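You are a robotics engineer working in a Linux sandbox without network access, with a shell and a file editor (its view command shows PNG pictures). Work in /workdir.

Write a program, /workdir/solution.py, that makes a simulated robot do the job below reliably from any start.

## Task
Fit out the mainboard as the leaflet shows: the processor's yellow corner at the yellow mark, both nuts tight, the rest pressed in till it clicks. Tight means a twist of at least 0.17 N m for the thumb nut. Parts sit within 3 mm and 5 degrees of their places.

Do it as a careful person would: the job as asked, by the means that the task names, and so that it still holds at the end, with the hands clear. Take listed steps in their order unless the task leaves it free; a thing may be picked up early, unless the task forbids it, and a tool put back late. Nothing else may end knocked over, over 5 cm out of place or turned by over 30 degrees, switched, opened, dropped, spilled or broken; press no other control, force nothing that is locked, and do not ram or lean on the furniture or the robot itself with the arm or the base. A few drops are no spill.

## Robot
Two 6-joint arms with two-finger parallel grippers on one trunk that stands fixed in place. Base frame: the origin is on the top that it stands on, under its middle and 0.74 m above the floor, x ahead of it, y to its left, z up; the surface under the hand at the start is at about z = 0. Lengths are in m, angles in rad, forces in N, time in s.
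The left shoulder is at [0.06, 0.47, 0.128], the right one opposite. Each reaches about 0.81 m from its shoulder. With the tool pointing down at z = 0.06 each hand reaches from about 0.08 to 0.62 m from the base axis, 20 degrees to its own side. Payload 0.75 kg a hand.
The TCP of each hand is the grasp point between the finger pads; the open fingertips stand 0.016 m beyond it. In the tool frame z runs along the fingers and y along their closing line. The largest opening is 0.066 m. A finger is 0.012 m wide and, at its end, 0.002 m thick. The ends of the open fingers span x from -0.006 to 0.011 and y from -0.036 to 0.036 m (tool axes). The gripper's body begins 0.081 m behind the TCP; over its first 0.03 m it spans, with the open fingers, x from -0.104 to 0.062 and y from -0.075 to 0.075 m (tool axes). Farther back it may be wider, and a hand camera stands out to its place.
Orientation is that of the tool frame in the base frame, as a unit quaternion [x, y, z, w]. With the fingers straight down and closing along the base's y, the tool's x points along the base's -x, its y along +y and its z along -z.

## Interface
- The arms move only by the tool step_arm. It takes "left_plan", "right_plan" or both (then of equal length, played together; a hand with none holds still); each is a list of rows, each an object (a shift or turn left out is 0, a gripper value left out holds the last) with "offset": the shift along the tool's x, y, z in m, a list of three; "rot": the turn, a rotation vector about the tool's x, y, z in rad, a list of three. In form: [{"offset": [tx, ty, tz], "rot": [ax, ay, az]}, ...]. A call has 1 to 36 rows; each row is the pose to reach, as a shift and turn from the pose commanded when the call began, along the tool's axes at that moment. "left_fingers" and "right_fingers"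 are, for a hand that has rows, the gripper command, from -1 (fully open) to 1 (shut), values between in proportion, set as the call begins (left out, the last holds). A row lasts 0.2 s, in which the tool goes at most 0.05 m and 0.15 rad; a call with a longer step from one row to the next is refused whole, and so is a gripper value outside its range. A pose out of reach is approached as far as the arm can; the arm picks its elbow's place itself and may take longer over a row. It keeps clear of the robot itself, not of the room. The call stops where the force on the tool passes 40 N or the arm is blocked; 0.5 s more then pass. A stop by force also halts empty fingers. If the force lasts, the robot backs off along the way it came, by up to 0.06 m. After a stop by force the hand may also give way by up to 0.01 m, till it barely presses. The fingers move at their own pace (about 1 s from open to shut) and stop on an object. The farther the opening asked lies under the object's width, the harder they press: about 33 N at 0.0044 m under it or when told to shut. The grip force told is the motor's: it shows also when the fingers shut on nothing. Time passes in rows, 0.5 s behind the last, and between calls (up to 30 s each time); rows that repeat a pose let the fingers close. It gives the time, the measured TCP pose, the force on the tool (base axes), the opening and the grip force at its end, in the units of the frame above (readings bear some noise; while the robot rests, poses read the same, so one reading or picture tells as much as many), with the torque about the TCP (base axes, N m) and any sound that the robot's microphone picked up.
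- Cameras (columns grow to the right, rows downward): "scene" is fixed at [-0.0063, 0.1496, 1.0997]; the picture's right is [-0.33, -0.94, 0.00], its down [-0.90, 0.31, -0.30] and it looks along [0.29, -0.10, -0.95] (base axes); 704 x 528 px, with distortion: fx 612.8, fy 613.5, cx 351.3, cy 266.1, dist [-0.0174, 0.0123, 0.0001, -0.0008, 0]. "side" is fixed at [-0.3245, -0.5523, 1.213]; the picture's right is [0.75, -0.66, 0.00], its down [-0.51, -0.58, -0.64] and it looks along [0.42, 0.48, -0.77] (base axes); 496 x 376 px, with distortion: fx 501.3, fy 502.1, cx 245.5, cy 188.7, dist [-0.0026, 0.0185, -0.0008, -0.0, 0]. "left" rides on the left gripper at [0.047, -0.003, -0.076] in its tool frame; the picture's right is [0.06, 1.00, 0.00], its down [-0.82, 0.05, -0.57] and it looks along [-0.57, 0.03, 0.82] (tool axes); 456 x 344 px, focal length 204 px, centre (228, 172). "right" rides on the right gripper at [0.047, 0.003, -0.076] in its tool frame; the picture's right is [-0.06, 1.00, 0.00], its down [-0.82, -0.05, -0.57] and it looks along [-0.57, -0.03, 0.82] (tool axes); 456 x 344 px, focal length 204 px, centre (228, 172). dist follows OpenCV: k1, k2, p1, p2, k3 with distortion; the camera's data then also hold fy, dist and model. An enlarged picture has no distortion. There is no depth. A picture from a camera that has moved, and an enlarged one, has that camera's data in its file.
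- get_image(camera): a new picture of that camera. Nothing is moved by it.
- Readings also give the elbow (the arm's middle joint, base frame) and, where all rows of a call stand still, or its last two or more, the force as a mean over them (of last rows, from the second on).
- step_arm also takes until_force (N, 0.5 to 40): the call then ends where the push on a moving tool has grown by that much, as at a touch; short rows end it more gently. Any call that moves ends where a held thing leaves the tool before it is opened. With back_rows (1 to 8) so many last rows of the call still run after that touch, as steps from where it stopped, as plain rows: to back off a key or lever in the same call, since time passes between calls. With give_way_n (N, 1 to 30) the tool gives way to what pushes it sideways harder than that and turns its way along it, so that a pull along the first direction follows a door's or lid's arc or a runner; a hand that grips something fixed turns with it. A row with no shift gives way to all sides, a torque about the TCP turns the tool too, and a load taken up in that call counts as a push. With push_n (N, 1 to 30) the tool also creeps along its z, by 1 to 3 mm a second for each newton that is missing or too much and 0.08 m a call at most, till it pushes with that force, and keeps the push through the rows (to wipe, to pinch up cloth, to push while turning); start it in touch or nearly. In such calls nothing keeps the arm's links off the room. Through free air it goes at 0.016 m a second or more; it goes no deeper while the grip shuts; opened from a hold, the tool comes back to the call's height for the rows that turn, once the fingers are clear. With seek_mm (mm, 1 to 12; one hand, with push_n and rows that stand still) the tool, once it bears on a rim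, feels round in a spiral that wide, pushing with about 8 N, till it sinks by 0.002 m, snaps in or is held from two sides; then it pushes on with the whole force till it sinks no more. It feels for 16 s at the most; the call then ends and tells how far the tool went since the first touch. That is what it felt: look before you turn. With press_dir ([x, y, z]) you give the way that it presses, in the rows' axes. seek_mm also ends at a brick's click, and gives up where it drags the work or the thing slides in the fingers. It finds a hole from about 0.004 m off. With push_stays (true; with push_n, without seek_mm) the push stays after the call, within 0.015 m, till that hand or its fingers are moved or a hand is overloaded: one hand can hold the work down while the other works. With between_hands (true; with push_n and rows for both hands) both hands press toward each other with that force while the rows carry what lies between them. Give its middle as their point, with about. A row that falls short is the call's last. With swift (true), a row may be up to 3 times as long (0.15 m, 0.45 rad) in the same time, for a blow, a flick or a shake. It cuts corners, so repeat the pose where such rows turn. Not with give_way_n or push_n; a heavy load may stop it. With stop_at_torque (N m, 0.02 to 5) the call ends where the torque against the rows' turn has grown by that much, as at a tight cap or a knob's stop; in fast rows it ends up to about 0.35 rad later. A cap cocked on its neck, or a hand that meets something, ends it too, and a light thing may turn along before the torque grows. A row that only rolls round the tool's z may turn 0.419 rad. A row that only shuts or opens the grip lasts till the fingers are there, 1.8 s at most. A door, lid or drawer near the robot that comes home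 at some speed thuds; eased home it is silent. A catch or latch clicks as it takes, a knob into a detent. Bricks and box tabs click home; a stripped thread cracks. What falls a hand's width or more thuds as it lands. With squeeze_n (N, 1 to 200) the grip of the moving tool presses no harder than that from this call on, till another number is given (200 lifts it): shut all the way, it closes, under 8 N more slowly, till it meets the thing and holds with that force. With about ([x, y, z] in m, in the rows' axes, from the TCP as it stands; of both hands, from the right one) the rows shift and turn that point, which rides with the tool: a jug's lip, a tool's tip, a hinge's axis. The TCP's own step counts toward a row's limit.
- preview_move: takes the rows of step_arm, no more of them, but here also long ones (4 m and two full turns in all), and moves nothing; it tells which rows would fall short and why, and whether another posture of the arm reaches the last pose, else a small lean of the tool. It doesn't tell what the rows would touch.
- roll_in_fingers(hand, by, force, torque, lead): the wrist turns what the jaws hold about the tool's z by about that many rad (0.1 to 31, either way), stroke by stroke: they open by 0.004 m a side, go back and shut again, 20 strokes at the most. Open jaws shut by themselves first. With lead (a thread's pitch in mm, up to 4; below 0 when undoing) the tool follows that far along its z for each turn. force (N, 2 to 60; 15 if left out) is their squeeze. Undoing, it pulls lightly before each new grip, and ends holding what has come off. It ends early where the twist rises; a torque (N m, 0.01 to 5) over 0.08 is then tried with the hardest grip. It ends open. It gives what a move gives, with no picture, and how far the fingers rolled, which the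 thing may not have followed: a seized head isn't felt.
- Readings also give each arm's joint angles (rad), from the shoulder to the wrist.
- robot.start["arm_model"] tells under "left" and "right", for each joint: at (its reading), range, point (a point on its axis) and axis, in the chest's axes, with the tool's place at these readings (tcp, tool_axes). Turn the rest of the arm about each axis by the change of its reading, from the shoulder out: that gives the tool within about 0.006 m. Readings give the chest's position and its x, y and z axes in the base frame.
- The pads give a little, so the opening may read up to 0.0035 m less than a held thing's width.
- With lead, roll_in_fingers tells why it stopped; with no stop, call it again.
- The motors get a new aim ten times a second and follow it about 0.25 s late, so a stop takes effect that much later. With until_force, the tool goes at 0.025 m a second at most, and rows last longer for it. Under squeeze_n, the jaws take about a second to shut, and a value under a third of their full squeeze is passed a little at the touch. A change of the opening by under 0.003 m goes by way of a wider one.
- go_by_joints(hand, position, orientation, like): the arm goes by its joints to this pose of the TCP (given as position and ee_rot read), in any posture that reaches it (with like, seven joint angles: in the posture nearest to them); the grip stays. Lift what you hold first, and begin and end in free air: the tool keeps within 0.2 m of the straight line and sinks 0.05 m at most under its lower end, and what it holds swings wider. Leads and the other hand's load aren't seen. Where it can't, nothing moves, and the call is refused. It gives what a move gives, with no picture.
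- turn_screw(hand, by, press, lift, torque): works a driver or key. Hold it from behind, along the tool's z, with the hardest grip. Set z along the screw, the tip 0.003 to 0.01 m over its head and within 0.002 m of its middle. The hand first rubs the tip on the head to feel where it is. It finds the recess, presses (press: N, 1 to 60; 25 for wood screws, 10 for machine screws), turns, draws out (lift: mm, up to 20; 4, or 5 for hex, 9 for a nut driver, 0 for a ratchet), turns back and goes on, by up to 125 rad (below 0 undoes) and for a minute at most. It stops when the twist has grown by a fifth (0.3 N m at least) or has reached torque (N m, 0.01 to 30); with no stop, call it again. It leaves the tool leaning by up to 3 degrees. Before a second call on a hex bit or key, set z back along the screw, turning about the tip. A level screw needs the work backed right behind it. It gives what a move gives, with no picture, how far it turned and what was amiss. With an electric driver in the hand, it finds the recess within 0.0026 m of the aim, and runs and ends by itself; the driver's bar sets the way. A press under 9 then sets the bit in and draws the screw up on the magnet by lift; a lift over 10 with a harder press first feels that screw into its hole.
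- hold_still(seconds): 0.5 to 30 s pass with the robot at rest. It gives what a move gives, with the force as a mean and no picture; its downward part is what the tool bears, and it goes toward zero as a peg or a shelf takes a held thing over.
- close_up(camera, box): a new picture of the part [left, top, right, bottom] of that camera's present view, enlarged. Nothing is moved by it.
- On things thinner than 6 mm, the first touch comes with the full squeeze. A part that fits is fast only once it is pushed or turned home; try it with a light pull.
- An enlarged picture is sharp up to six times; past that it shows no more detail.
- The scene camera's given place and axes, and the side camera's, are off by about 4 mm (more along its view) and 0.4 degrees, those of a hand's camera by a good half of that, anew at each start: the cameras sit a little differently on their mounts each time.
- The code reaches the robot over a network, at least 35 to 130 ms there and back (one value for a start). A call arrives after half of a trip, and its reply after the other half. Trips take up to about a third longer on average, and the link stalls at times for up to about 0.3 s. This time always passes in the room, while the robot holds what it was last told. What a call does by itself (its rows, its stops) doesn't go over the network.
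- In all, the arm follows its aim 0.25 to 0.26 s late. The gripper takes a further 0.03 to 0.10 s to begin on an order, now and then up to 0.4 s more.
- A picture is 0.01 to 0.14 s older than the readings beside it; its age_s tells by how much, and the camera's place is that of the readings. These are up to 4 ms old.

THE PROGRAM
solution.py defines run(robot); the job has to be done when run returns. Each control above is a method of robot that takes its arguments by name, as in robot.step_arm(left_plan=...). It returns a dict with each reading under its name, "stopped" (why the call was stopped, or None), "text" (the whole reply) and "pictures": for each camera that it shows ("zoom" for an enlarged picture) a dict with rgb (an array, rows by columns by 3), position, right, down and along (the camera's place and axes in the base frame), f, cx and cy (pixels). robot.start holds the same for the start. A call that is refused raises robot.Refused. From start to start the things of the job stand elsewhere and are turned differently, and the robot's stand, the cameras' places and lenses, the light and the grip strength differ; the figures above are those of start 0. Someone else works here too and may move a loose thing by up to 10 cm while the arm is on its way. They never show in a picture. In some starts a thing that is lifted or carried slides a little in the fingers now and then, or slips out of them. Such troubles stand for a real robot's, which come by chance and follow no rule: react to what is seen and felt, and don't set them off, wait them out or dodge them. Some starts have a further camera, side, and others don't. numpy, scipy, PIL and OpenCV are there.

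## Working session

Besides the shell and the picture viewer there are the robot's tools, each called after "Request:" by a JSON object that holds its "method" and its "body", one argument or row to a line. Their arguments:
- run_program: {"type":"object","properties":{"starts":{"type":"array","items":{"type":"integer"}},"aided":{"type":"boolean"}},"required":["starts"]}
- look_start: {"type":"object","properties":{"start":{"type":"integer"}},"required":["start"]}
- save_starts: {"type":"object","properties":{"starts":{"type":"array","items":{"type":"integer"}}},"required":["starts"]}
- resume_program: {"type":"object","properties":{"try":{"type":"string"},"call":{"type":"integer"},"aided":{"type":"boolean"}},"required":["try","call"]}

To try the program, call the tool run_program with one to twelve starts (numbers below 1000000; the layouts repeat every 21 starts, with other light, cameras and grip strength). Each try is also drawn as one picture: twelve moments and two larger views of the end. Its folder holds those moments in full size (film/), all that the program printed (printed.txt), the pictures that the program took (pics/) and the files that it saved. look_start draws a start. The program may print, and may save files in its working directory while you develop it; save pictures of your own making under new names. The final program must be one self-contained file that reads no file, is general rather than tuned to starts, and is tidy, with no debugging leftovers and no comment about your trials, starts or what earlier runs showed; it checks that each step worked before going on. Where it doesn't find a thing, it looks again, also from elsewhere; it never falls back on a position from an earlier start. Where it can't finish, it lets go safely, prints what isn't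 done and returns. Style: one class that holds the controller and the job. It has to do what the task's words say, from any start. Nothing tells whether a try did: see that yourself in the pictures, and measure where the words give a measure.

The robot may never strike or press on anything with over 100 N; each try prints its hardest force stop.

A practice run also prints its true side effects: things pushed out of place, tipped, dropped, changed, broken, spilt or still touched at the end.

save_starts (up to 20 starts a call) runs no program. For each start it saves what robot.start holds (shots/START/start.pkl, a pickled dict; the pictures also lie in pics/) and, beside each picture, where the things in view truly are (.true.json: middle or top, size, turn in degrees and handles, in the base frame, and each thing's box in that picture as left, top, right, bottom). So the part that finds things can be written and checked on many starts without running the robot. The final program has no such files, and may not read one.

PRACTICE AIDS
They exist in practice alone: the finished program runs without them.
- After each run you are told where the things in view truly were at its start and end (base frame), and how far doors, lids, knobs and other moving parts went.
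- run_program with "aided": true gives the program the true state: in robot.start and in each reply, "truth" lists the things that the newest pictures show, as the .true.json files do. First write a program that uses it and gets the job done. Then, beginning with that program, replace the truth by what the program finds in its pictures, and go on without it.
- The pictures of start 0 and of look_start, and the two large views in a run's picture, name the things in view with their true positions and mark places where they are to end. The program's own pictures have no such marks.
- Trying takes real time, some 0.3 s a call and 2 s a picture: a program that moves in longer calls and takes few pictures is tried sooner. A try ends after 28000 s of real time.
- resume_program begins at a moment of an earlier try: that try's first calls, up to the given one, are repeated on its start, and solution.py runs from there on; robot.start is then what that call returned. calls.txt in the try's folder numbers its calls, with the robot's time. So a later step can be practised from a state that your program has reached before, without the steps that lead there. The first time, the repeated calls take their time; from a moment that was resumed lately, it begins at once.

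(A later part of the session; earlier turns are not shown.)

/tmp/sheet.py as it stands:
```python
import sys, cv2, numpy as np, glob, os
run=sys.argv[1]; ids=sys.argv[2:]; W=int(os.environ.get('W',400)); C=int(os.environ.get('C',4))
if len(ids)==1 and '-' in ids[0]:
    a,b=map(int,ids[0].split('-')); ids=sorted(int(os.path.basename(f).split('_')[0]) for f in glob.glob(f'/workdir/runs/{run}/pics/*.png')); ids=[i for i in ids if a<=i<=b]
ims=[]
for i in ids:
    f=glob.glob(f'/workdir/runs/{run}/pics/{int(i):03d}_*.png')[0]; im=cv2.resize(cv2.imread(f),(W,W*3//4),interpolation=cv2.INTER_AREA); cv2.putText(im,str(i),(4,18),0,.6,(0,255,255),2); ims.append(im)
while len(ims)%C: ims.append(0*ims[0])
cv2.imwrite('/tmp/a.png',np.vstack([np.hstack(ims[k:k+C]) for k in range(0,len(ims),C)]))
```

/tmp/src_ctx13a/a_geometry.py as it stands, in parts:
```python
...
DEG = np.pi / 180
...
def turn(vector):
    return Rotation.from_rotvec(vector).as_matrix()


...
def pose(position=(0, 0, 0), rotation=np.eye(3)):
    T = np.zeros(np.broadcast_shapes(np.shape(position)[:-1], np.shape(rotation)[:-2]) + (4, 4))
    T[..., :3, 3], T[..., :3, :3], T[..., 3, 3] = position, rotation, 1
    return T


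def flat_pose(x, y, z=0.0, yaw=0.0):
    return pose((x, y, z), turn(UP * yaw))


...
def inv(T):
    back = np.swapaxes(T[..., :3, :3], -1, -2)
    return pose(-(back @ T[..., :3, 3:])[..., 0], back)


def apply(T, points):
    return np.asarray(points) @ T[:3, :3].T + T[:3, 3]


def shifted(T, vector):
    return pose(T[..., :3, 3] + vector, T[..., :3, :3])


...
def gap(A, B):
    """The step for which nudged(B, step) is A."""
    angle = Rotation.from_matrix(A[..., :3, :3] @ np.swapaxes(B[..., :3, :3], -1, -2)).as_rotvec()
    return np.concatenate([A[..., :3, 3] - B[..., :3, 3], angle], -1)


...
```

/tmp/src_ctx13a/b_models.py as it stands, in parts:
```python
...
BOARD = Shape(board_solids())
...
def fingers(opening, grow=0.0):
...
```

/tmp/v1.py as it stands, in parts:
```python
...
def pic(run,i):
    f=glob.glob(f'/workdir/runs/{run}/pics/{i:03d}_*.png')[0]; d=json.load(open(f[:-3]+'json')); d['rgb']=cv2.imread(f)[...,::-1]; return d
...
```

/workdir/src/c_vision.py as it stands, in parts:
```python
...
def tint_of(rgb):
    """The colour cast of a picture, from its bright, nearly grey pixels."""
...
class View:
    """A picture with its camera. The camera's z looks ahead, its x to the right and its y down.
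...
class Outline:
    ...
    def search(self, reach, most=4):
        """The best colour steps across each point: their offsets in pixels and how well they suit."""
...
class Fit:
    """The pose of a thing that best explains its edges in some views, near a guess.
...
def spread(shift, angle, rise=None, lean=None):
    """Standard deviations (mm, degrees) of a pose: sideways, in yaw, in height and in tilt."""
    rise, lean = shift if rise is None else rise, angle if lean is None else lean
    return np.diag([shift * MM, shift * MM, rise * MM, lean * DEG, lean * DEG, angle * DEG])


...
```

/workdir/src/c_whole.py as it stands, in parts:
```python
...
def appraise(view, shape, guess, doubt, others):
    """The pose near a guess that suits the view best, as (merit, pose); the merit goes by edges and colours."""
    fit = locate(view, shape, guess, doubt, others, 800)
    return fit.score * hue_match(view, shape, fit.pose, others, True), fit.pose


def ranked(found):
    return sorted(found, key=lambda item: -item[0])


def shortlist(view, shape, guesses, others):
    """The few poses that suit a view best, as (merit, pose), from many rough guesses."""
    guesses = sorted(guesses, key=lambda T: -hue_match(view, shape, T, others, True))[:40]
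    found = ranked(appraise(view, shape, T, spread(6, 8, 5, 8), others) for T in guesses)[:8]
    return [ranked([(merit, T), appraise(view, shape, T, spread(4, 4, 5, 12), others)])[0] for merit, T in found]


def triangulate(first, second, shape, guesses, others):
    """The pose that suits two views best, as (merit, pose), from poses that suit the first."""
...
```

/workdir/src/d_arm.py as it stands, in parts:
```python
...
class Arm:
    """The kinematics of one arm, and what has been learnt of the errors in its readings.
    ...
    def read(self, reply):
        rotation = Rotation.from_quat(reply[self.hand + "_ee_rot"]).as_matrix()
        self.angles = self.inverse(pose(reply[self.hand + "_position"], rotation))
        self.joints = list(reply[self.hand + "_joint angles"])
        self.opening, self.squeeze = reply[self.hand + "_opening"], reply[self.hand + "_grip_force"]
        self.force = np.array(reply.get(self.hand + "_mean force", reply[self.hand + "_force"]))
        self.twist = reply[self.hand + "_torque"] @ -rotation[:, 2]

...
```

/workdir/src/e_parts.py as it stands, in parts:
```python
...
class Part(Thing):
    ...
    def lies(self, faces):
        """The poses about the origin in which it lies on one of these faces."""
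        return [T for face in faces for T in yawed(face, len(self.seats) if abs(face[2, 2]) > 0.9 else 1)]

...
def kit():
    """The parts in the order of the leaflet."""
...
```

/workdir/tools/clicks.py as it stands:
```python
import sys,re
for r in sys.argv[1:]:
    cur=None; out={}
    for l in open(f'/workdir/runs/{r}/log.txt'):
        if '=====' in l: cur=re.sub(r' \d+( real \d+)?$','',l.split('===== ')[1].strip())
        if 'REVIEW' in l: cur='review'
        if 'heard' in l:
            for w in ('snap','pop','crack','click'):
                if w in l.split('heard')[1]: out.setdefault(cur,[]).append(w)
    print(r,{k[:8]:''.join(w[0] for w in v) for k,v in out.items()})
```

View /tmp/a.png

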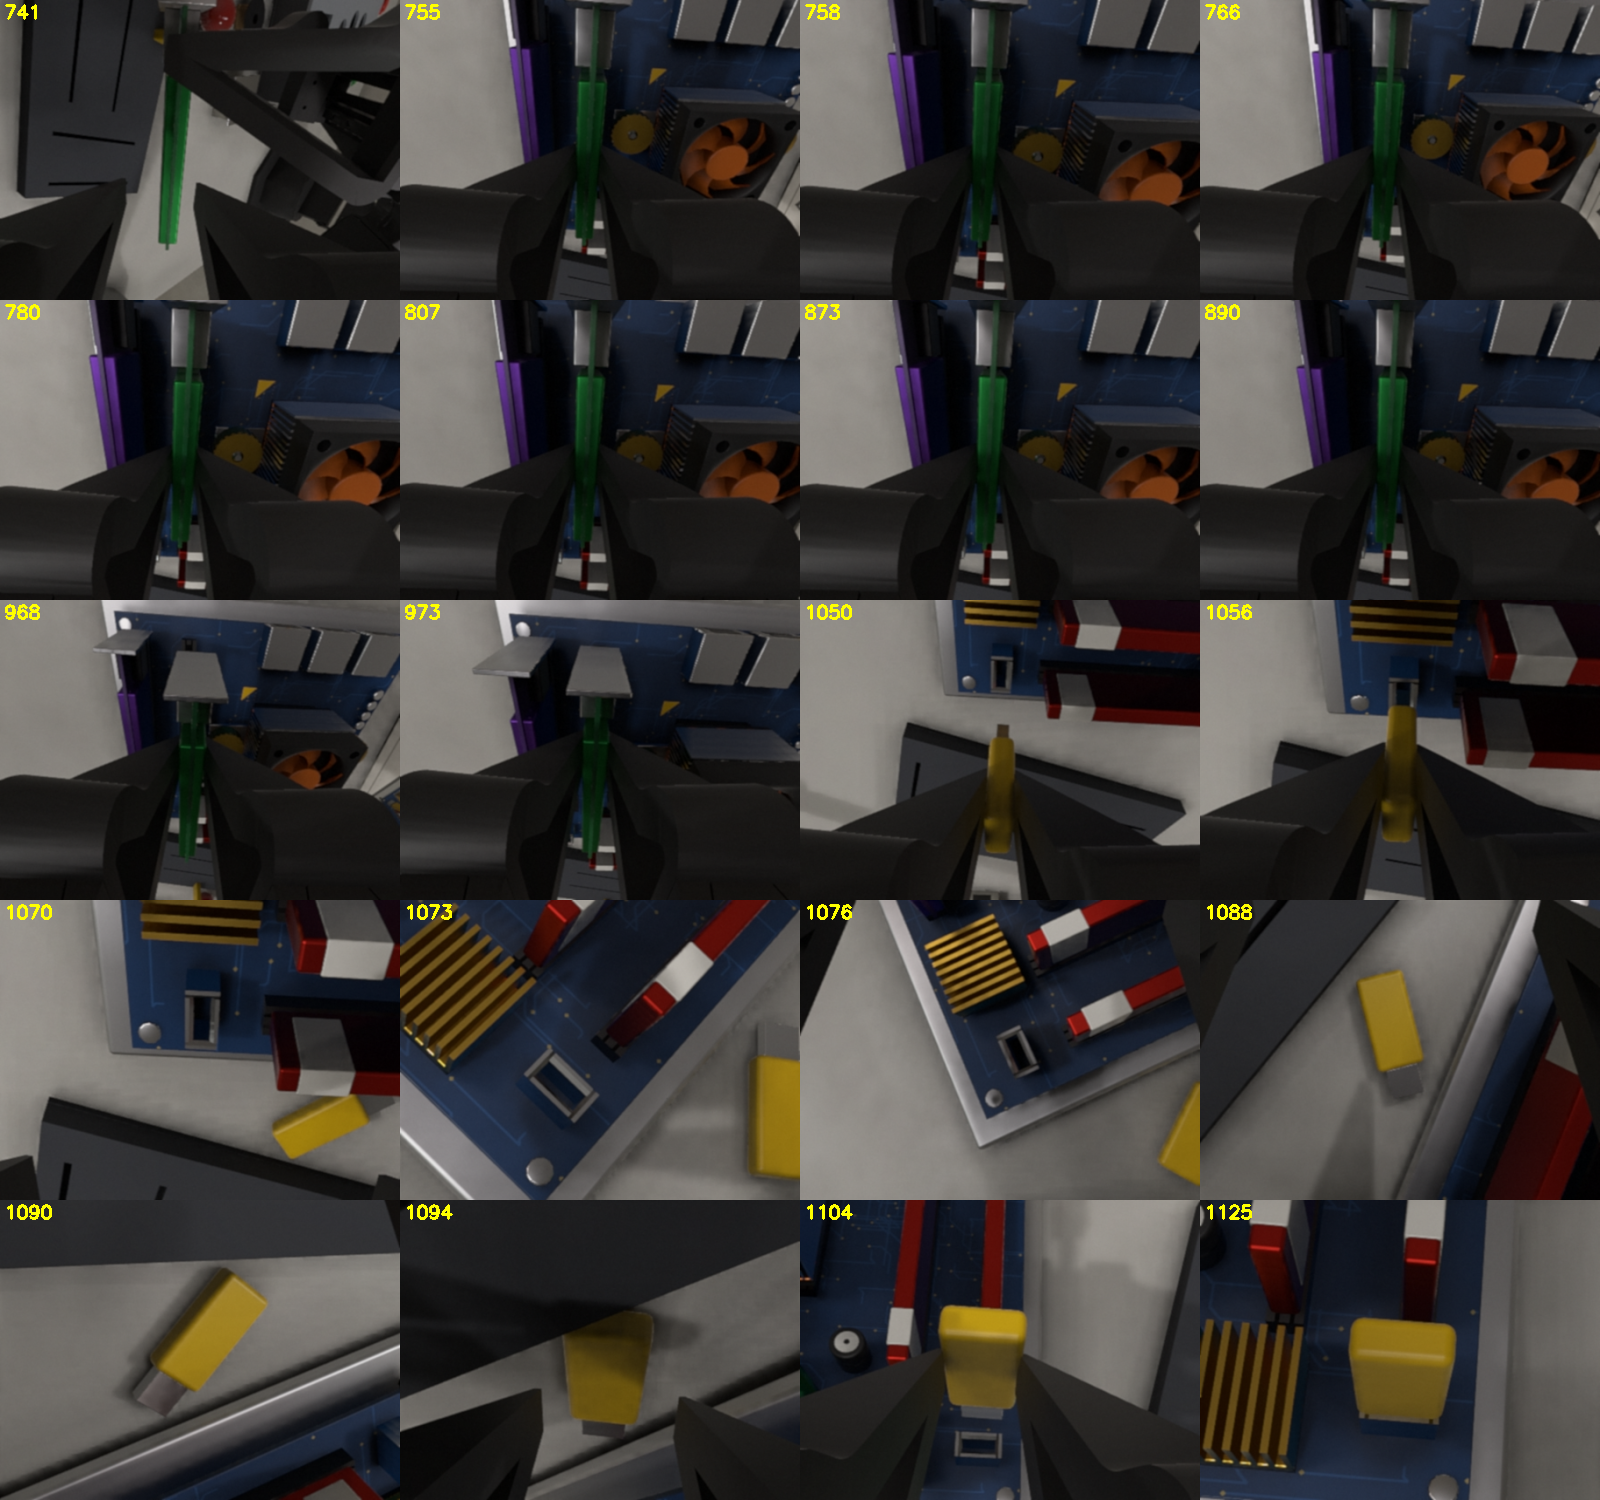

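```bash
cd /workdir && cat > /tmp/v2.py <<'EOF'
import glob,re,sys
for f in sorted(glob.glob('/workdir/runs/03[7-9]*/log.txt')+glob.glob('/workdir/runs/04*/log.txt')):
    L=open(f).read().splitlines(); part=None; bears=[]; snap=False; sq=None; touch=None
    for i,l in enumerate(L):
        if '=====' in l: part=l.split('===== ')[1].split(' real')[0]; bears=[]; snap=False
        if 'gripped' in l: sq=l.split()[4]
        if ' touch ' in l: touch=re.search(r'touch (\[[^]]*\])',l).group(1); bears=[]
        if ' bear ' in l: bears.append(re.search(r'bear (\S+) (\[[^]]*\])',l).groups())
        if 'snap' in l: snap=True
        if 'RETRY' in l: bears=[]
        if 'SEATED' in l and bears:
            if not snap: print(f.split('/')[-2],part,'sq',sq,'touch',' '.join(touch.split()[:4]),'last',bears[-1][0],' '.join(bears[-1][1].split()[:4]),'->',' '.join(l.split('SEATED')[1].split()[-8:]))
            bears=[]
EOF
python3 /tmp/v2.py | cut -c1-200; python3 tools/clicks.py 04{0,1,2}_start* 2>/dev/null | tail -1; grep -c "snap" runs/04[012]*/log.txt
```

```text
037_start0 first memory module 0 sq 32.9 touch [ 0.74 0.08 6.11 last 23.0 [ 0.03 0.23 2.91 -> [ 0.8 -0.2 3.34 0.37 -2.4 0.2 ]
037_start0 second memory module 0 sq 32.6 touch [-0.03 -0.37 6.71 -0.14 last 23.0 [ 0.05 -0.19 2.65 -> 0.55 [ 0.29 -0.3 3.35 0.11 0.37 -0.04]
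037_start0 network card 0 sq 33.2 touch [ 0.65 0.87 5.27 last 23.0 [ 0.85 0.45 1.51 -> [ 0.41 0.58 2.45 0.29 -0.11 -0. ]
037_start2 first memory module 0 sq 33.3 touch [ 0.3 -0.07 6.51 last 23.0 [-0.83 0.06 1.67 -0.08 -> 0.58 [ 0.78 0.14 2.11 -0.18 -2.1 -0.04]
037_start2 sound card 1 sq 33.3 touch [ 0.7 -0.06 6. last 23.0 [ 1.23 -0.38 1.85 -> card 0.65 [0.64 0.09 1.78 0.72 0.43 0.08]
037_start2 network card 2 sq 33.0 touch [ 0.58 0.72 4.97 last 23.0 [-0.29 0.33 3.6 0.02 -> 0.60 [ 0.8 0.36 4.01 -0.04 -1.5 -0.01]
037_start2 heat sink 1 sq 32.6 touch [-0.84 -0.33 2.07 -0.49 last 17 [-1.09 -0.25 1. 0.02 -> 0.30 [ 0.73 -0.14 1.7 0.05 -0.12 -0.47]
037_start27 first memory module 0 sq 26.2 touch [-0.41 0.13 5.84 0. last 17.0 [-0.95 0.35 2.21 -0.01 -> module 0.50 [-0.23 0.12 2.56 -0.11 -1.24 0.04]
037_start27 second memory module 0 sq 26.2 touch [-0.06 -0.43 5.28 0.16 last 17.0 [-0.36 -0.41 2.7 -0.04 -> 0.67 [ 0.16 0.1 3.06 0.13 -0.86 -0.08]
037_start27 network card 0 sq 26.2 touch [-0.66 -0.15 6.6 0.03 last 17.0 [-0.31 0.03 3.8 -0.04 -> card 0.59 [-0.16 -0.16 3.27 -0. 0.28 0.02]
037_start27 sound card 0 sq 26.2 touch [-0.84 0.22 6.7 -0.2 last 17.0 [-0.78 0.35 3.92 0. -> card 0.37 [-1.08 -0.21 2.84 0.72 -0.96 -0.26]
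037_start4 first memory module 0 sq 32.9 touch [ 0.83 -0.16 6.38 last 23.0 [ 0.46 0.21 2.89 -> 0.55 [ 1.08 0.16 3.84 -0.22 -0.84 -0.05]
037_start4 second memory module 0 sq 33.4 touch [-0.61 0.5 6.86 -0.11 last 23.0 [-0.35 0.53 3.46 0.13 -> module 0.53 [-0.56 0.78 3.26 0.15 -0.51 0.01]
037_start4 network card 0 sq 33.3 touch [ 0.47 -0.18 5.26 last 23.0 [ 0.02 -0.01 1.97 -> [ 0.25 0.8 2.49 0.17 -0.23 0.2 ]
038_start0 first memory module 0 sq 32.6 touch [ 0.54 0.05 5.87 last 23.0 [-0.5 0.13 2.7 -0.18 -> 0.62 [ 0.95 -0.01 3.41 0.08 -1.49 0.03]
038_start0 second memory module 0 sq 32.7 touch [ 0.87 -0.07 6.16 last 23.0 [ 0.24 -0.08 2.17 -> 0.55 [ 0.23 -0.07 3.16 -0.17 -0.79 -0.09]
038_start0 network card 0 sq 33.3 touch [ 0.79 0.66 5.86 last 23.0 [ 0.34 0.54 -0.22 -> [ 0.34 0.46 0.52 0.17 0.92 -0. ]
038_start0 sound card 0 sq 33.1 touch [ 0.44 0.22 5.73 last 23.0 [ 0.78 0.07 1.29 -> 0.54 [ 0.54 -0.29 1.82 -0.47 0.65 0.13]
038_start0 heat sink 0 sq 32.7 touch [-0.37 -0.07 5.22 -0.23 last 17 [-1.83 0.14 1.84 -0.25 -> [ 0.32 0.14 1.67 -0.11 -0.27 -0.4 ]
038_start10 first memory module 0 sq 24.7 touch [-0.4 -0.78 6.71 -0.32 last 17.0 [-0.26 -1.25 3.57 0.08 -> module 0.44 [-0.06 -1.44 3.49 -0.15 -0.2 -0.03]
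038_start10 second memory module 0 sq 25.5 touch [-0.38 -0.61 6.4 -0.17 last 17.0 [-0.51 -0.95 2.97 -0.25 -> module 0.44 [-0.48 -0.77 2.95 0.21 -0.24 0.05]
038_start10 network card 0 sq 25.1 touch [ 0.7 0.21 3.96 last 17.0 [ 0.29 0.59 2.87 -> card 0.64 [-0.1 0.23 3.48 0.11 0.49 0.03]
038_start10 sound card 0 sq 25.1 touch [ 0.68 -0.29 5.33 last 17.0 [ 1.14 -0.46 2.32 -> 0.60 [ 1.21 -0.61 1.84 -0.41 -0.05 -0.01]
038_start8 first memory module 0 sq 25.7 touch [ 0.49 0.17 6.53 last 17.0 [-0.61 0.42 3.65 0.04 -> 0.58 [ 1.07 1.04 2.84 0.03 -1.13 -0.02]
038_start8 second memory module 0 sq 25.5 touch [ 0.84 0.21 6.36 last 17.0 [ 0.58 0.77 3.31 -> 0.76 [ 1.05 1.23 3.74 0.32 -0.29 -0.03]
038_start8 sound card 0 sq 26.1 touch [ 0.8 0.84 6.41 last 17.0 [-0.16 0.72 3.22 -0.11 -> card 0.51 [-1.35 0.55 2.26 0.42 1.6 -0.18]
038_start8 network card 0 sq 26.1 touch [ 0.4 0.53 5.31 last 17.0 [-0.28 -0.18 3.31 -0.02 -> 0.63 [ 0.81 0.72 4.33 0.82 -1. 0.06]
038_start8 boot stick 0 sq 26.2 touch [ 0.46 0.74 10.38 last 17.0 [-0.04 -0.47 2.56 -0.04 -> stick 0.78 [-1.58 -0.07 1.87 0.41 1.45 0.48]
038_start9 first memory module 0 sq 32.7 touch [ 0.61 -0.1 5.04 last 23.0 [-0.03 -0.09 0.64 0.1 -> [ 0.16 -0.1 1.87 -0.04 -1.37 -0. ]
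038_start9 second memory module 0 sq 32.7 touch [ 0.19 -0.64 5.83 last 23.0 [ 0.29 -0.54 2.55 -> [ 0.19 -0.2 2.88 -0.03 -0.27 -0. ]
038_start9 boot stick 0 sq 33.2 touch [ 0.01 -0.96 7.84 last 23.0 [ 1.81 -0.14 -0.91 -> 0.78 [ 0.14 0.13 -0.05 0.21 0.79 0.12]
039_start15 second memory module 0 sq 33.3 touch [ 0.78 -0.03 5.58 last 23.0 [ 0.08 -0.05 1.93 -> module 0.60 [-0.6 1.12 3.21 2.34 -0.15 -0.03]
039_start16 first memory module 1 sq 33.1 touch [-0.28 -0.18 5.84 0.05 last 23.0 [-0.32 -0.71 2.39 -0.03 -> 0.62 [ 0.08 0.17 2.64 0.54 -0.69 -0.11]
039_start16 sound card 0 sq 33.6 touch [-0.18 0.6 6.34 0.23 last 23.0 [ 0.14 0.84 2.54 -> card 0.33 [-1.1 0.2 2.28 -0.33 0.13 -0.07]
039_start16 second memory module 1 sq 33.0 touch [ 0.86 0.1 6.14 last 23.0 [-0.16 -0.78 3.38 -0.1 -> 0.54 [ 0.51 -0.25 3.17 0.81 -1.21 0.06]
039_start19 first memory module 0 sq 28.4 touch [ 0.3 0.03 6.71 last 23.0 [ 0.57 0.03 2.63 -> 0.64 [ 0.35 0.07 2.8 -0.02 -0.44 -0.03]
039_start19 second memory module 1 sq 27.9 touch [ 0.45 -0.51 6.32 last 23.0 [ 1.17 -0.46 1.02 -> 0.43 [ 0.08 -0.86 2.37 -0.7 1.77 0.05]
039_start19 sound card 0 sq 28.2 touch [-0.47 -0.04 5.74 0.08 last 23.0 [ 1.1 -0.44 0.76 -> [ 0.3 -0.05 1.62 0.43 1.23 0.1 ]
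039_start19 network card 0 sq 27.8 touch [-0.29 0.22 4.97 0.12 last 23.0 [ 1.4 -0.2 0.51 -> card 0.47 [0.27 0.59 1.52 0.77 1.78 0.05]
039_start7 first memory module 0 sq 20.6 touch [ 0.72 -0.19 5.87 last 17.0 [ 0.4 0.1 2.75 -> 0.71 [ 0.98 0.12 2.73 -0.19 -1.15 0.02]
039_start7 second memory module 0 sq 21.4 touch [ 0.23 -0.38 6.55 last 17 [-0.41 -0.67 3.35 0.06 -> 0.58 [ 0.69 -0.2 2.96 0.09 -0.83 -0.09]
039_start7 network card 0 sq 20.9 touch [ 0.69 0.32 7.53 last 17 [ 2.13 0.13 5.24 -> card 0.60 [-0.12 0.97 3.97 0.55 1.27 0.02]
039_start7 sound card 0 sq 21.3 touch [-0.16 -0.16 6.12 0.04 last 17.0 [-0.19 -0.32 2.72 -0.04 -> [ 0.86 -0.03 1.02 0.05 -0.85 -0. ]
041_start43 first memory module 0 sq 26.5 touch [-0.51 -0.05 7.28 -0.22 last 17.0 [-1.63 0.21 3.7 -0.2 -> 0.63 [ 0.1 0.2 3.33 0.01 -1.2 0.06]
041_start43 second memory module 0 sq 27.1 touch [ 0.73 -0.84 7.03 last 23.0 [-0.7 -0.48 1.75 -0.16 -> [ 1. 0.11 3.73 0.1 -1.28 -0.1 ]
041_start43 network card 0 sq 26.8 touch [ 0.27 0.06 5.86 last 17.0 [ 1.89 -0.35 2.66 -> 0.60 [ 0.35 -0. 2.83 0.35 1.91 0.04]
041_start43 sound card 0 sq 26.9 touch [ 0.21 -0.09 5.92 last 17.0 [-0.31 -0.05 3.39 0.01 -> card 0.37 [-1.39 -0.09 3.19 1.02 1.57 -0.01]
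041_start45 first memory module 0 sq 32.8 touch [ 0.86 -0.56 6.48 last 23.0 [ 0.52 -0.24 2.82 -> 0.64 [ 0.67 -0.1 2.27 -0.25 -0.2 -0.02]
041_start45 second memory module 0 sq 32.8 touch [ 0.51 -0.32 6.57 last 23.0 [-0.44 -0.56 2.85 0.01 -> 0.59 [ 0.51 -0.34 2.34 0.23 -1.55 -0.02]
041_start45 sound card 0 sq 33.9 touch [ 0.49 -0.16 5.53 last 23.0 [ 1.68 -0.28 0.94 -> card 0.59 [0.44 0.29 0.21 0.6 1.43 0.09]
041_start45 network card 0 sq 33.2 touch [ 0.82 0.24 5.24 last 23.0 [-0.28 0.47 3.04 -0.03 -> 0.69 [ 0.2 0.71 3.54 0.17 -0.72 0.03]
041_start47 first memory module 0 sq 31.8 touch [ 0.56 0.74 6.05 last 23.0 [ 0.19 1.07 1.3 -> 0.60 [ 0.63 1.11 2.37 0.24 -1.77 0.01]
041_start47 network card 0 sq 31.9 touch [ 0.31 0.71 6.39 last 23.0 [-0.03 0.79 3.41 0.24 -> card 0.65 [-0.18 0.47 4.56 0.46 -0.37 0.14]
041_start47 sound card 1 sq 31.8 touch [ 0.27 0.07 5.47 last 23.0 [-0.38 -0.4 1.91 -0.06 -> 0.68 [ 0.22 -0.56 2.17 -0.79 -1.37 0.02]
041_start47 second memory module 6 sq 32.1 touch [ 0.65 -0.38 6.19 last 23.0 [-0.53 -0.34 -0.39 -0.41 -> 0.54 [ 0.61 -0.65 1.41 -0.3 -1.37 0.11]
041_start53 first memory module 0 sq 28.1 touch [-0.46 0.04 6.26 0.15 last 23.0 [-0.25 -0.18 3.36 0.15 -> module 0.61 [-0.09 -0.68 2.94 0.16 0.01 -0.21]
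041_start53 second memory module 0 sq 28.2 touch [ 0.16 -0.61 6.13 last 23.0 [-0.81 -0.41 1.11 0.08 -> 0.47 [ 0.03 -0.21 1.42 0.18 -1.47 -0.11]
041_start53 sound card 0 sq 27.7 touch [-0.5 0.01 6.73 -0.45 last 23.0 [ 0.41 0.02 2.78 -> card 0.34 [-0.3 -0.13 1.48 -0.24 -0.02 -0.42]
041_start53 network card 0 sq 28.1 touch [-0.21 -0.01 5.71 -0.05 last 23.0 [ 0.98 0.15 0.71 -> 0.57 [ 0.44 -0.33 1.41 -0.75 1.82 0.21]
042_start54 first memory module 0 sq 25.8 touch [-0.47 -0.44 6.85 -0.32 last 17.0 [-0.58 -0.63 3.7 0.24 -> module 0.49 [-0.56 -0.71 3.01 0.05 -0.25 -0.18]
042_start54 second memory module 0 sq 25.7 touch [-0.17 -0.19 6.99 -0.11 last 17.0 [ 0.35 -0.1 4.17 -> 0.42 [ 0.55 -0.24 3.88 -0.1 -0.59 -0.26]
042_start54 sound card 0 sq 26.0 touch [ 0.16 -0.19 6.57 last 17.0 [ 0.03 -0.28 3.33 -> 0.54 [ 0.06 -0.42 2.75 0.21 0.14 -0.17]
042_start54 network card 1 sq 26.2 touch [ 0.04 -0.7 6.4 last 17.0 [-0. -0.64 2.57 0.1 -> 0.62 [ 0.41 -0.13 2.02 0.68 -0.18 0.05]
042_start54 boot stick 0 sq 25.5 touch [ 0.01 0.51 11.88 last 17.0 [ 0.46 0.72 3.02 -> stick 0.79 [-0.67 0.37 1.19 0.02 1.57 0.46]
042_start55 first memory module 0 sq 33.1 touch [ 0.64 0.16 5.91 last 23.0 [-0.03 0.6 0.35 -0.4 -> 0.51 [ 0.63 -0.55 2.65 -0.69 -2.54 0.06]
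042_start55 second memory module 0 sq 32.8 touch [ 0.88 -0.27 6.93 last 23.0 [ 0.52 -0.42 3.79 -> 0.43 [ 0.95 -0.47 3.27 0.04 -1.52 0.07]
042_start56 first memory module 0 sq 33.0 touch [ 0.82 -0.31 6.03 last 23.0 [ 0.47 -0.34 0.8 -> 0.47 [ 1.27 -0.4 2.98 -0.05 -2.74 0.28]
042_start56 second memory module 0 sq 33.0 touch [ 0.32 0.36 6.69 last 23.0 [ 0.2 0.74 3.27 -> 0.36 [ 1.06 0.17 3. -0.31 -1.53 -0.04]
042_start56 sound card 0 sq 33.4 touch [-0.65 -0.14 5.4 -0.15 last 23.0 [-0.47 -0.64 2.18 0.1 -> card 0.64 [-0.86 -0.1 2.28 0.89 0.29 0.03]
042_start56 network card 0 sq 33.1 touch [ 0.71 0.38 5.88 last 23.0 [ 0.06 0.02 3.58 -> 0.71 [ 0.83 0.56 3.07 0.65 -1.12 0.09]
042_start59 first memory module 0 sq 26.7 touch [-0.49 -0.16 4.68 -0.11 last 17.0 [ 0.09 -0.48 1.15 -> 0.49 [ 0.87 0.33 2.48 0.27 -2.65 -0.07]
042_start59 second memory module 0 sq 27.1 touch [-0.14 0.51 5.33 0.15 last 17.0 [ 0.41 0.52 2.34 -> 0.49 [ 0.57 0.46 2.57 0.25 -0.19 -0.01]
042_start59 sound card 0 sq 26.9 touch [-0.15 -0.03 5.19 0.07 last 17.0 [-0.16 -0.19 3.2 -0.06 -> 0.64 [ 0.56 0.36 2.24 0.45 -0.89 0.34]
042_start59 network card 0 sq 27.1 touch [-0.36 0.43 5.5 -0.07 last 17.0 [ 0.28 0.65 3.1 -> card 0.69 [-0.27 0.33 2.84 0.17 0.77 0.06]
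runs/040_start1/log.txt:0
runs/040_start11/log.txt:0
runs/040_start3/log.txt:0
runs/040_start5/log.txt:0
runs/041_start43/log.txt:8
runs/041_start45/log.txt:8
runs/041_start47/log.txt:8
runs/041_start53/log.txt:8
runs/042_start54/log.txt:8
runs/042_start55/log.txt:8
runs/042_start56/log.txt:8
runs/042_start59/log.txt:8
```

```bash
cd /workdir && W=700 C=2 python3 /tmp/sheet.py 043_start20 1043 1050 1056 1055; for i in 1043 1049 1055 1070; do cat runs/043_start20/pics/${i}_zoom.json; echo; done; sed -n 985,1020p runs/043_start20/calls.txt | awk '{printf "%s:%s:%s ", $1,$2,substr($4,1,1)}'
```

```text
{"position": [0.3219, -0.0295, 0.1298], "right": [0.9814, -0.1914, 0.0189], "down": [-0.1301, -0.5879, 0.7985], "along": [-0.1416, -0.786, -0.6018], "f": 518.5, "cx": 244.6, "cy": 338.9, "age_s": 0.037}
{"position": [0.2574, 0.168, 0.1743], "right": [0.9977, 0.0677, 0.0034], "down": [0.0361, -0.5731, 0.8187], "along": [0.0573, -0.8167, -0.5742], "f": 203.5, "cx": 228.0, "cy": 172.0, "age_s": 0.028}
{"position": [0.2571, 0.1699, 0.1367], "right": [0.9979, 0.0648, -0.0015], "down": [0.0389, -0.5817, 0.8125], "along": [0.0517, -0.8108, -0.583], "f": 203.5, "cx": 228.0, "cy": 172.0, "age_s": 0.04}
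{"position": [0.2583, 0.1699, 0.1752], "right": [0.9978, 0.0644, 0.0116], "down": [0.0282, -0.5833, 0.8117], "along": [0.059, -0.8096, -0.5839], "f": 588.4, "cx": 249.7, "cy": 424.9, "age_s": 0.049}
985:1597.8:c 986:1599.3:s 987:1600.2:s 988:1601.6:s 989:1603.4:s 990:1606.7:s 991:1606.7:c 992:1606.8:c 993:1608.8:s 994:1609.8:s 995:1610.8:s 996:1611.7:s 997:1611.8:c 998:1611.8:c 999:1613.0:s 1000:1614.0:s 1001:1615.0:s 1002:1616.2:s 1003:1618.3:s 1004:1620.5:s 1005:1622.7:s 1006:1624.8:s 1007:1626.0:s 1008:1627.0:s 1009:1628.3:s 1010:1630.1:s 1011:1632.3:s 1012:1632.3:c 1013:1632.4:c 1014:1637.6:s 1015:1637.7:c 1016:1637.7:c 1017:1641.4:s 1018:1641.5:c 1019:1650.3:s 1020:1651.0:g 
```

View /tmp/a.png

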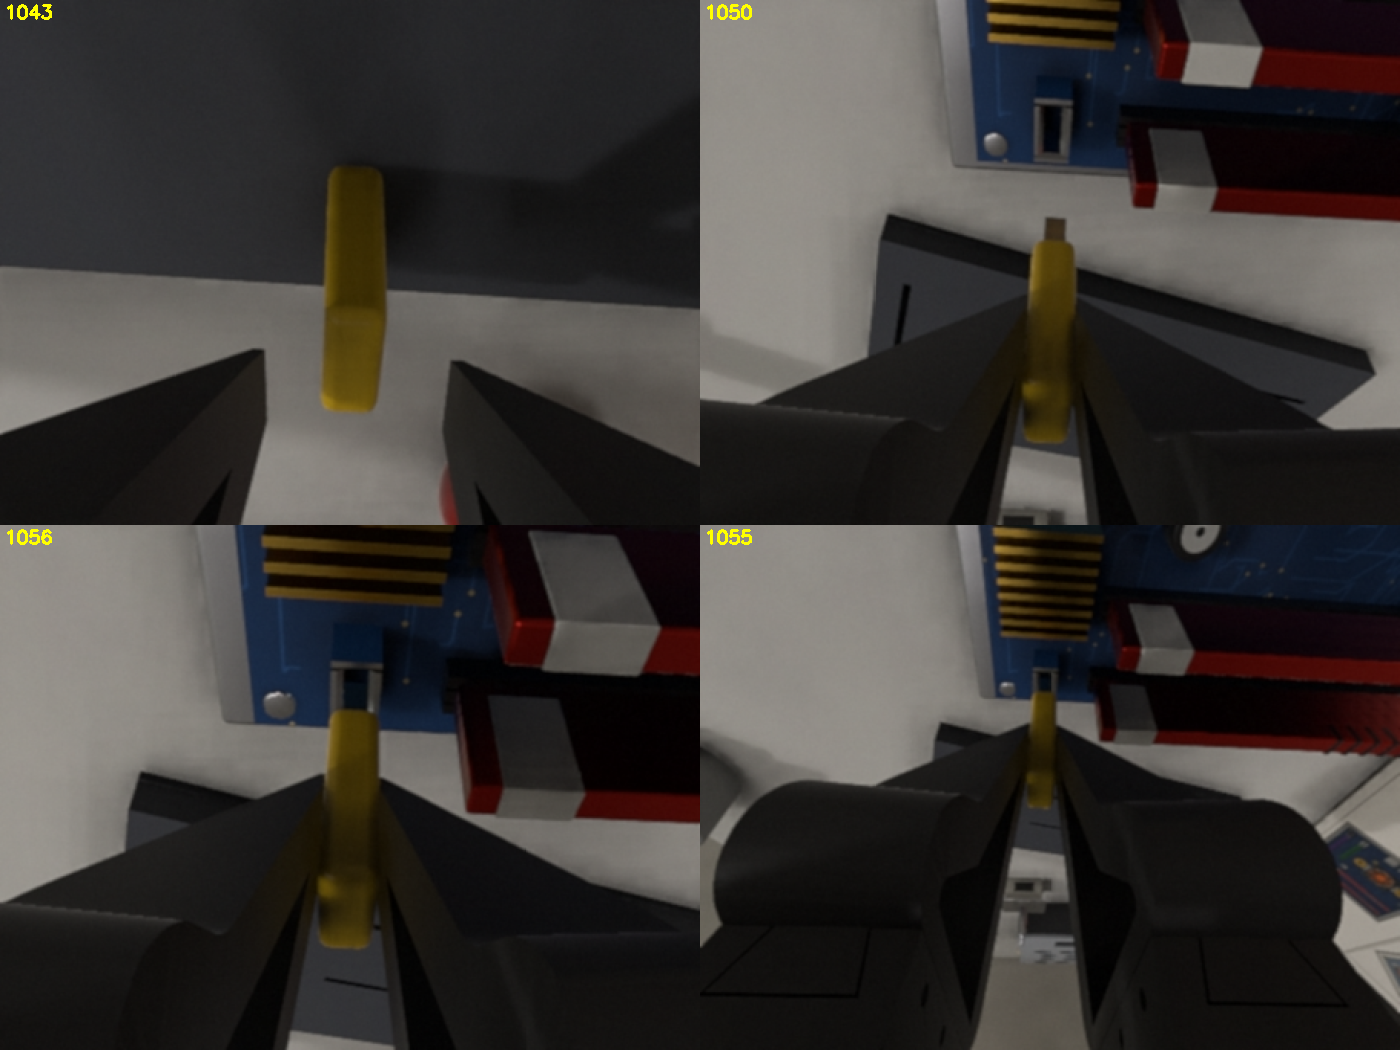

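```bash
cd /workdir && cat > /tmp/v3.py <<'EOF'
import glob,re,sys
want=sys.argv[1]
for f in sorted(glob.glob('/workdir/runs/03[7-9]*/log.txt')+glob.glob('/workdir/runs/04*/log.txt')):
    L=open(f).read().splitlines(); part=''; out=''
    for i,l in enumerate(L):
        if '=====' in l or 'REVIEW' in l:
            if out: print(f.split('/')[-2][:],out)
            part=l; out=''
        if want not in part: continue
        v=re.findall(r'\[([^]]*)\]',l)
        if 'gripped' in l: out+=' G(w%.0f sq%s)'%(float(l.split()[3])*1e3,l.split()[4])
        if ' touch ' in l: out+=' t(%.1f %.1f %.1f)'%tuple(map(float,v[1].split()[:3]))
        if ' bear ' in l: out+=' %.1f'%float(v[1].split()[2])
        if 'snap' in l: out+=' SNAP'
        if 'RETRY' in l: out+=' RETRY'
        if 'SEATED' in l: out+=' S%.1f'%float(v[1].split()[2])
        if 'TROUBLE' in l: out+=' TROUBLE'
    if out: print(f.split('/')[-2][:],out)
EOF
python3 /tmp/v3.py "boot stick" | cut -c1-230; echo; python3 /tmp/v3.py "card" | cut -c1-260 | tail -32
```

```text
037_start0  G(w7 sq32.8) t(0.6 0.2 8.8) 6.6 3.6 SNAP -0.5 S-2.1
037_start2  G(w7 sq33.2) t(1.6 1.1 11.3) t(-0.5 1.2 10.8) t(1.0 0.6 11.7) t(0.3 0.9 11.1) t(-0.1 1.5 11.1) t(-0.4 0.1 11.1) 8.4 6.0 SNAP 0.9 S-1.6
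037_start27  G(w7 sq26.1) t(-0.4 0.2 8.5) 5.8 3.0 SNAP -0.9 S-2.6
037_start4  G(w7 sq33.1) t(1.3 -0.2 7.8) 5.1 3.0 -0.6 SNAP -2.4 S-1.7
038_start0  G(w7 sq33.4) t(-0.7 -0.1 10.6) 9.0 4.5 SNAP -1.1 S-2.3
038_start10  G(w7 sq25.6) t(1.1 0.1 8.2) 5.5 2.1 SNAP -1.6 S-1.9
038_start8  G(w7 sq26.2) t(1.1 0.4 10.0) t(0.5 0.7 10.4) 8.5 6.5 2.6 S1.9 SNAP S-0.2
038_start9  G(w7 sq33.2) t(0.0 -1.0 7.8) 6.2 6.1 5.9 -0.9 S-0.1 SNAP S2.7
039_start15  G(w7 sq32.9) t(0.7 -0.8 8.7) 5.8 3.8 SNAP -1.1 S-1.4
039_start16  G(w7 sq32.9) t(-0.2 0.2 8.6) 6.2 3.0 SNAP -1.3 S-1.1
039_start19  G(w7 sq28.0) TROUBLE
039_start19  G(w7 sq28.2) t(-0.9 0.3 10.8) t(-0.7 0.2 10.4) 8.9 6.5 SNAP 3.0 S-2.2
039_start7  G(w7 sq21.8) TROUBLE
039_start7  G(w17 sq21.0) t(0.6 0.2 8.5) 5.3 2.2 SNAP -2.3 S-0.8
040_start1  G(w7 sq30.6) TROUBLE
040_start11  G(w7 sq32.9) TROUBLE
040_start3  G(w7 sq32.8) TROUBLE TROUBLE
040_start5  G(w7 sq33.0) TROUBLE
041_start43  G(w7 sq27.1) t(0.5 0.1 10.2) 7.6 4.5 SNAP -0.3 S-2.9
041_start45  G(w7 sq32.6) t(-1.1 -0.6 11.1) t(-0.4 0.1 10.0) 6.1 2.9 SNAP -2.4 S-3.3
041_start47  G(w7 sq32.1) t(0.6 0.0 9.0) 8.1 4.2 2.9 SNAP -1.9 S-1.1
041_start53  G(w7 sq28.2) t(-1.0 -0.6 8.7) t(-0.5 1.1 8.4) 7.8 2.5 1.0 SNAP -2.9 S2.2 S-1.9
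042_start54  G(w7 sq25.5) t(1.2 -1.2 11.8) t(0.7 -2.0 12.9) t(0.0 0.5 11.9) 9.9 8.9 3.0 S1.2 SNAP S0.1
042_start55  G(w7 sq32.8) t(-0.2 -0.4 8.1) 7.4 2.9 1.6 SNAP -2.9 S-1.0
042_start56  G(w7 sq32.8) t(0.2 0.5 8.9) 6.8 2.9 SNAP -1.5 S0.6
042_start59  G(w7 sq27.1) t(-0.4 0.3 7.8) 5.4 3.6 SNAP -0.8 S-2.8

039_start15  G(w49 sq32.7) G(w49 sq32.9) G(w8 sq32.9) t(-1.4 0.8 4.8) t(-0.2 0.2 6.0) 4.3 3.6 1.9 SNAP -1.0 S-0.7
039_start16  G(w8 sq33.4) t(0.4 -0.1 5.0) 4.5 3.5 SNAP 0.6 S-0.3
039_start16  G(w49 sq33.2) G(w8 sq33.6) t(-1.6 1.0 7.7) t(-0.9 0.6 7.6) t(0.7 0.3 7.5) 7.7 6.1 6.0 5.8 RETRY t(-2.2 1.4 5.9) t(-0.8 0.4 5.5) 5.4 5.2 4.6 4.1 RETRY t(-1.9 1.0 6.2) t(-0.2 0.6 6.3) 5.3 4.9 4.0 2.5 S2.3 SNAP S-0.4
039_start19  G(w49 sq27.8) G(w8 sq28.2) t(1.0 0.2 6.0) t(-0.5 -0.0 5.7) 4.9 3.3 2.3 0.8 S1.6 SNAP S1.0
039_start19  G(w49 sq27.9) G(w8 sq27.8) t(1.0 0.2 5.5) t(-0.3 0.2 5.0) 4.3 3.1 3.0 0.5 S1.5 SNAP S0.7
039_start7  G(w49 sq20.6) G(w8 sq20.9) t(0.9 0.2 6.8) t(1.3 0.1 6.9) t(0.7 0.3 7.5) 6.7 6.6 5.2 S4.0 SNAP S-0.0
039_start7  G(w49 sq20.8) G(w49 sq21.0) G(w8 sq21.3) t(2.0 1.6 7.5) t(0.1 0.6 7.4) 7.3 7.2 7.2 RETRY t(1.4 0.9 6.5) t(0.3 0.9 6.4) 6.5 6.5 6.3 RETRY t(1.2 1.4 6.9) t(1.4 1.5 6.9) t(2.3 -0.8 8.2) t(-0.8 -0.6 8.4) 8.4 8.3 8.2 RETRY t(1.0 0.1 5.4) t(-0.2 -0.2 6.1
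040_start1  G(w49 sq30.6) TROUBLE
040_start1  G(w49 sq31.1) TROUBLE TROUBLE
040_start11  G(w49 sq32.9) TROUBLE
040_start11  G(w49 sq33.1) TROUBLE
040_start3  G(w49 sq32.5) TROUBLE
040_start5  G(w49 sq33.1) TROUBLE
040_start5  G(w49 sq32.8) TROUBLE
041_start43  G(w49 sq26.8) G(w8 sq26.8) t(1.1 -0.1 6.1) t(0.3 0.1 5.9) 5.3 4.4 2.7 S2.8 SNAP S-0.1
041_start43  G(w49 sq27.2) G(w8 sq26.9) t(0.2 -0.1 5.9) 5.6 4.1 3.4 S3.2 SNAP S-0.0
041_start45  G(w49 sq32.9) G(w8 sq33.9) t(2.1 1.5 10.1) RETRY t(1.9 1.8 9.4) RETRY t(0.3 0.7 9.5) 9.5 7.5 6.8 6.4 RETRY t(0.5 -0.2 5.5) 4.9 4.0 2.6 0.9 S0.2 SNAP S1.1
041_start45  G(w49 sq33.3) G(w49 sq32.9) G(w8 sq33.2) t(1.1 0.3 5.5) t(0.8 0.2 5.2) 4.3 4.2 3.8 3.0 S3.5 SNAP S0.5
041_start47  G(w49 sq32.0) G(w8 sq31.9) t(0.3 0.7 6.4) 5.3 4.3 3.7 3.4 S4.6 SNAP S-0.0
041_start47  G(w49 sq31.4) G(w8 sq32.1) t(-0.2 0.2 6.4) 6.3 6.3 6.1 6.1 RETRY t(0.7 -0.6 6.3) 5.9 5.8 5.8 5.6 RETRY t(1.7 0.1 6.7) t(0.7 0.2 6.8) 6.8 6.5 6.5 6.4 RETRY t(0.0 -0.2 6.5) 6.5 6.5 6.2 6.1 RETRY t(1.3 -0.2 6.2) t(-0.4 -0.6 5.7) 5.6 5.6 5.5 5.4 RETRY
041_start47  G(w49 sq31.6) G(w8 sq31.8) t(1.4 -0.6 5.4) t(0.9 0.4 5.8) t(0.3 0.1 5.5) 4.8 4.4 2.9 1.9 S2.2 SNAP S0.7
041_start53  G(w49 sq28.3) G(w8 sq27.7) t(-1.0 -0.3 7.3) t(-0.5 0.0 6.7) 5.6 5.0 3.6 2.8 S1.5 SNAP S-0.5
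041_start53  G(w49 sq28.2) G(w8 sq28.1) t(-0.2 -0.0 5.7) 5.0 3.8 2.2 0.7 S1.4 SNAP S-0.0
042_start54  G(w8 sq26.0) t(1.0 -1.3 6.2) t(0.2 -0.2 6.6) 5.2 4.9 3.3 S2.8 SNAP S0.0
042_start54  G(w49 sq26.1) G(w8 sq25.4) t(0.2 -0.4 9.8) 9.9 9.7 9.0 RETRY t(0.6 -0.8 8.9) 6.3 6.1 6.0 RETRY t(0.9 -0.1 9.4) 9.2 8.5 8.4 RETRY t(1.2 -0.9 10.6) RETRY t(0.3 -0.0 7.4) 7.4 7.4 7.5 RETRY t(1.2 -0.6 9.8) RETRY t(1.4 -0.5 9.8) RETRY t(0.2 -0.9 8.2) t
042_start54  G(w49 sq25.1) G(w8 sq26.2) t(1.0 -0.6 6.4) t(0.0 -0.7 6.4) 5.1 3.8 2.6 S2.0 SNAP S-0.4
042_start55  G(w49 sq33.4) G(w8 sq33.2) t(0.6 -0.0 5.4) 4.4 4.1 2.9 SNAP -0.3 S-0.0
042_start55  G(w49 sq33.3) G(w8 sq32.9) t(0.7 0.5 5.9) 4.4 3.8 3.4 SNAP 0.0 S0.4
042_start56  G(w49 sq32.9) G(w8 sq33.4) t(1.4 -0.6 5.3) t(1.0 -0.5 5.5) t(-0.7 -0.1 5.4) 5.0 3.8 3.7 2.2 S2.3 SNAP S0.1
042_start56  G(w49 sq32.9) G(w49 sq32.9) G(w8 sq33.1) t(0.2 1.0 5.0) t(0.9 0.5 5.9) t(0.7 0.4 5.9) 4.7 4.4 3.9 3.6 S3.1 SNAP S-0.4
042_start59  G(w8 sq26.9) t(-0.1 -0.0 5.2) 4.7 4.2 3.2 S2.2 SNAP S-0.1
042_start59  G(w49 sq27.1) G(w8 sq27.1) t(-0.4 0.4 5.5) 5.0 3.7 3.1 S2.8 SNAP S-0.3
```

```bash
cd /workdir && cat > /tmp/v4.py <<'EOF'
import time
exec(open('/tmp/v1.py').read().split("if __name__")[0])
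run='043_start68'; st=pickle.load(open('/workdir/shots/5/start.pkl','rb')); arm=Arm('left',st)
B=flat_pose(.372,.170,0,-77*DEG); K=kit(); tint=tint_of(pic(run,695)['rgb'])
others=[(BOARD,B)]+[(p.shape,B@p.seats[0]) for p in K[:9]]
def load(i):
    v=View(pic(run,i),tint); T=v.pose@inv(arm.mount); v.blinds=[(fingers(.066,1.5),T)]
    best=None
    for tries in (3000,6000):
        f=Fit([v],BOARD,B,spread(12,3,6,2.5),others[1:],tries); f=Fit([v],BOARD,f.pose,spread(3,1),[(s,f.pose@inv(B)@P) for s,P in others[1:]],300)
        if best is None or f.score>best.score: best=f
    D=B@inv(best.pose); v.pose=D@v.pose; v.blinds=[(s,D@P) for s,P in v.blinds]; print(i,'board %.2f'%best.score,gap(best.pose,B)*[1e3,1e3,1e3,57,57,57]); return v
V={i:load(i) for i in (697,700,702,704,755,758,760)}
part=K[9]; seat=B@part.seats[0]; shape=part.shape
show=lambda m,T:'%.2f %s'%(m,gap(inv(seat)@T,np.eye(4))*[1e3,1e3,1e3,57,57,57])
for a,bs in ((700,(702,704)),(755,(758,760)),(697,(702,))):
  for mode in (0,1):
    t=time.time(); above=V[a]; middle=apply(seat,shape.middle); floor=seat[2,3]
    guesses=[shifted(T,(*middle[:2],floor)) for T in part.lies(part.falls)]
    if mode: guesses+=[seat@pose(rotation=turn(ax*k*.25)) for ax in (X,Y) for k in (-2,-1,1,2)]
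    found=[appraise(above,shape,seat,spread(4,6),others)]+shortlist(above,shape,guesses,others)
    print(a,'mode',mode,'above',show(*ranked(found)[0]),'first',show(*found[0]))
    for b in bs: print('     ',b,show(*triangulate(above,V[b],shape,[T for _,T in found],others)))
EOF
OMP_NUM_THREADS=1 python3 /tmp/v4.py
```

```text
697 board 0.45 [ 1.6  2.6  0.4  1.6 -1.6 -1.9]
700 board 0.47 [ 2.9  0.4  3.5  1.4 -1.6 -1.8]
702 board 0.47 [ 5.2 -7.1  9.4  1.2 -3.1 -2.3]
704 board 0.47 [ 2.1  0.3  0.6  2.2 -1.7 -2.2]
755 board 0.61 [ 3.9 -2.4 -0.5  0.9 -3.6 -2.5]
758 board 0.34 [ 0.4 -5.7  5.8  2.5 -1.2 -1.9]
760 board 0.48 [ 2.9 -6.   5.6  1.3 -1.7 -1.9]
700 mode 0 above 0.16 [-4.6 -0.1  4.3 16.   3.6  1. ] first 0.15 [-2.5  0.2  5.1 15.6  0.3  2.3]
      702 0.27 [-4.6 -1.2  5.2 14.3  4.4  0.6]
      704 0.18 [-5.2 -0.   3.9 15.2  3.8  0.4]
700 mode 1 above 0.16 [-4.7 -0.2  4.3 15.6  3.7  0.6] first 0.15 [-2.5  0.2  5.1 15.6  0.3  2.3]
      702 0.27 [-4.6 -1.2  5.2 14.3  4.4  0.6]
      704 0.18 [-5.2 -0.   3.9 15.2  3.8  0.4]
755 mode 0 above 0.18 [-2.7 35.   3.7 83.6  9.  -6.9] first 0.15 [-0.8 -8.2  0.2 -2.3 -2.5  0.7]
      758 0.41 [-4.9  0.9  2.2 15.6  2.9  0.2]
      760 0.29 [-4.7 -1.2  5.1 15.   3.7  0.4]
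755 mode 1 above 0.24 [-1.3 -4.5  4.2  8.1 -1.   0.7] first 0.15 [-0.8 -8.2  0.2 -2.3 -2.5  0.7]
      758 0.41 [-4.7  1.1  1.8 15.5  2.8  0.1]
      760 0.29 [-4.7 -1.2  5.1 15.   3.7  0.4]
697 mode 0 above 0.16 [-5.  -0.3  3.7 15.   3.7  0.6] first 0.16 [-5.  -0.3  3.7 15.   3.7  0.6]
      702 0.27 [-4.7 -1.1  4.9 14.3  4.5  0.6]
697 mode 1 above 0.16 [-5.  -0.3  3.7 15.   3.7  0.6] first 0.16 [-5.  -0.3  3.7 15.   3.7  0.6]
      702 0.27 [-4.7 -1.1  4.9 14.3  4.5  0.6]
```

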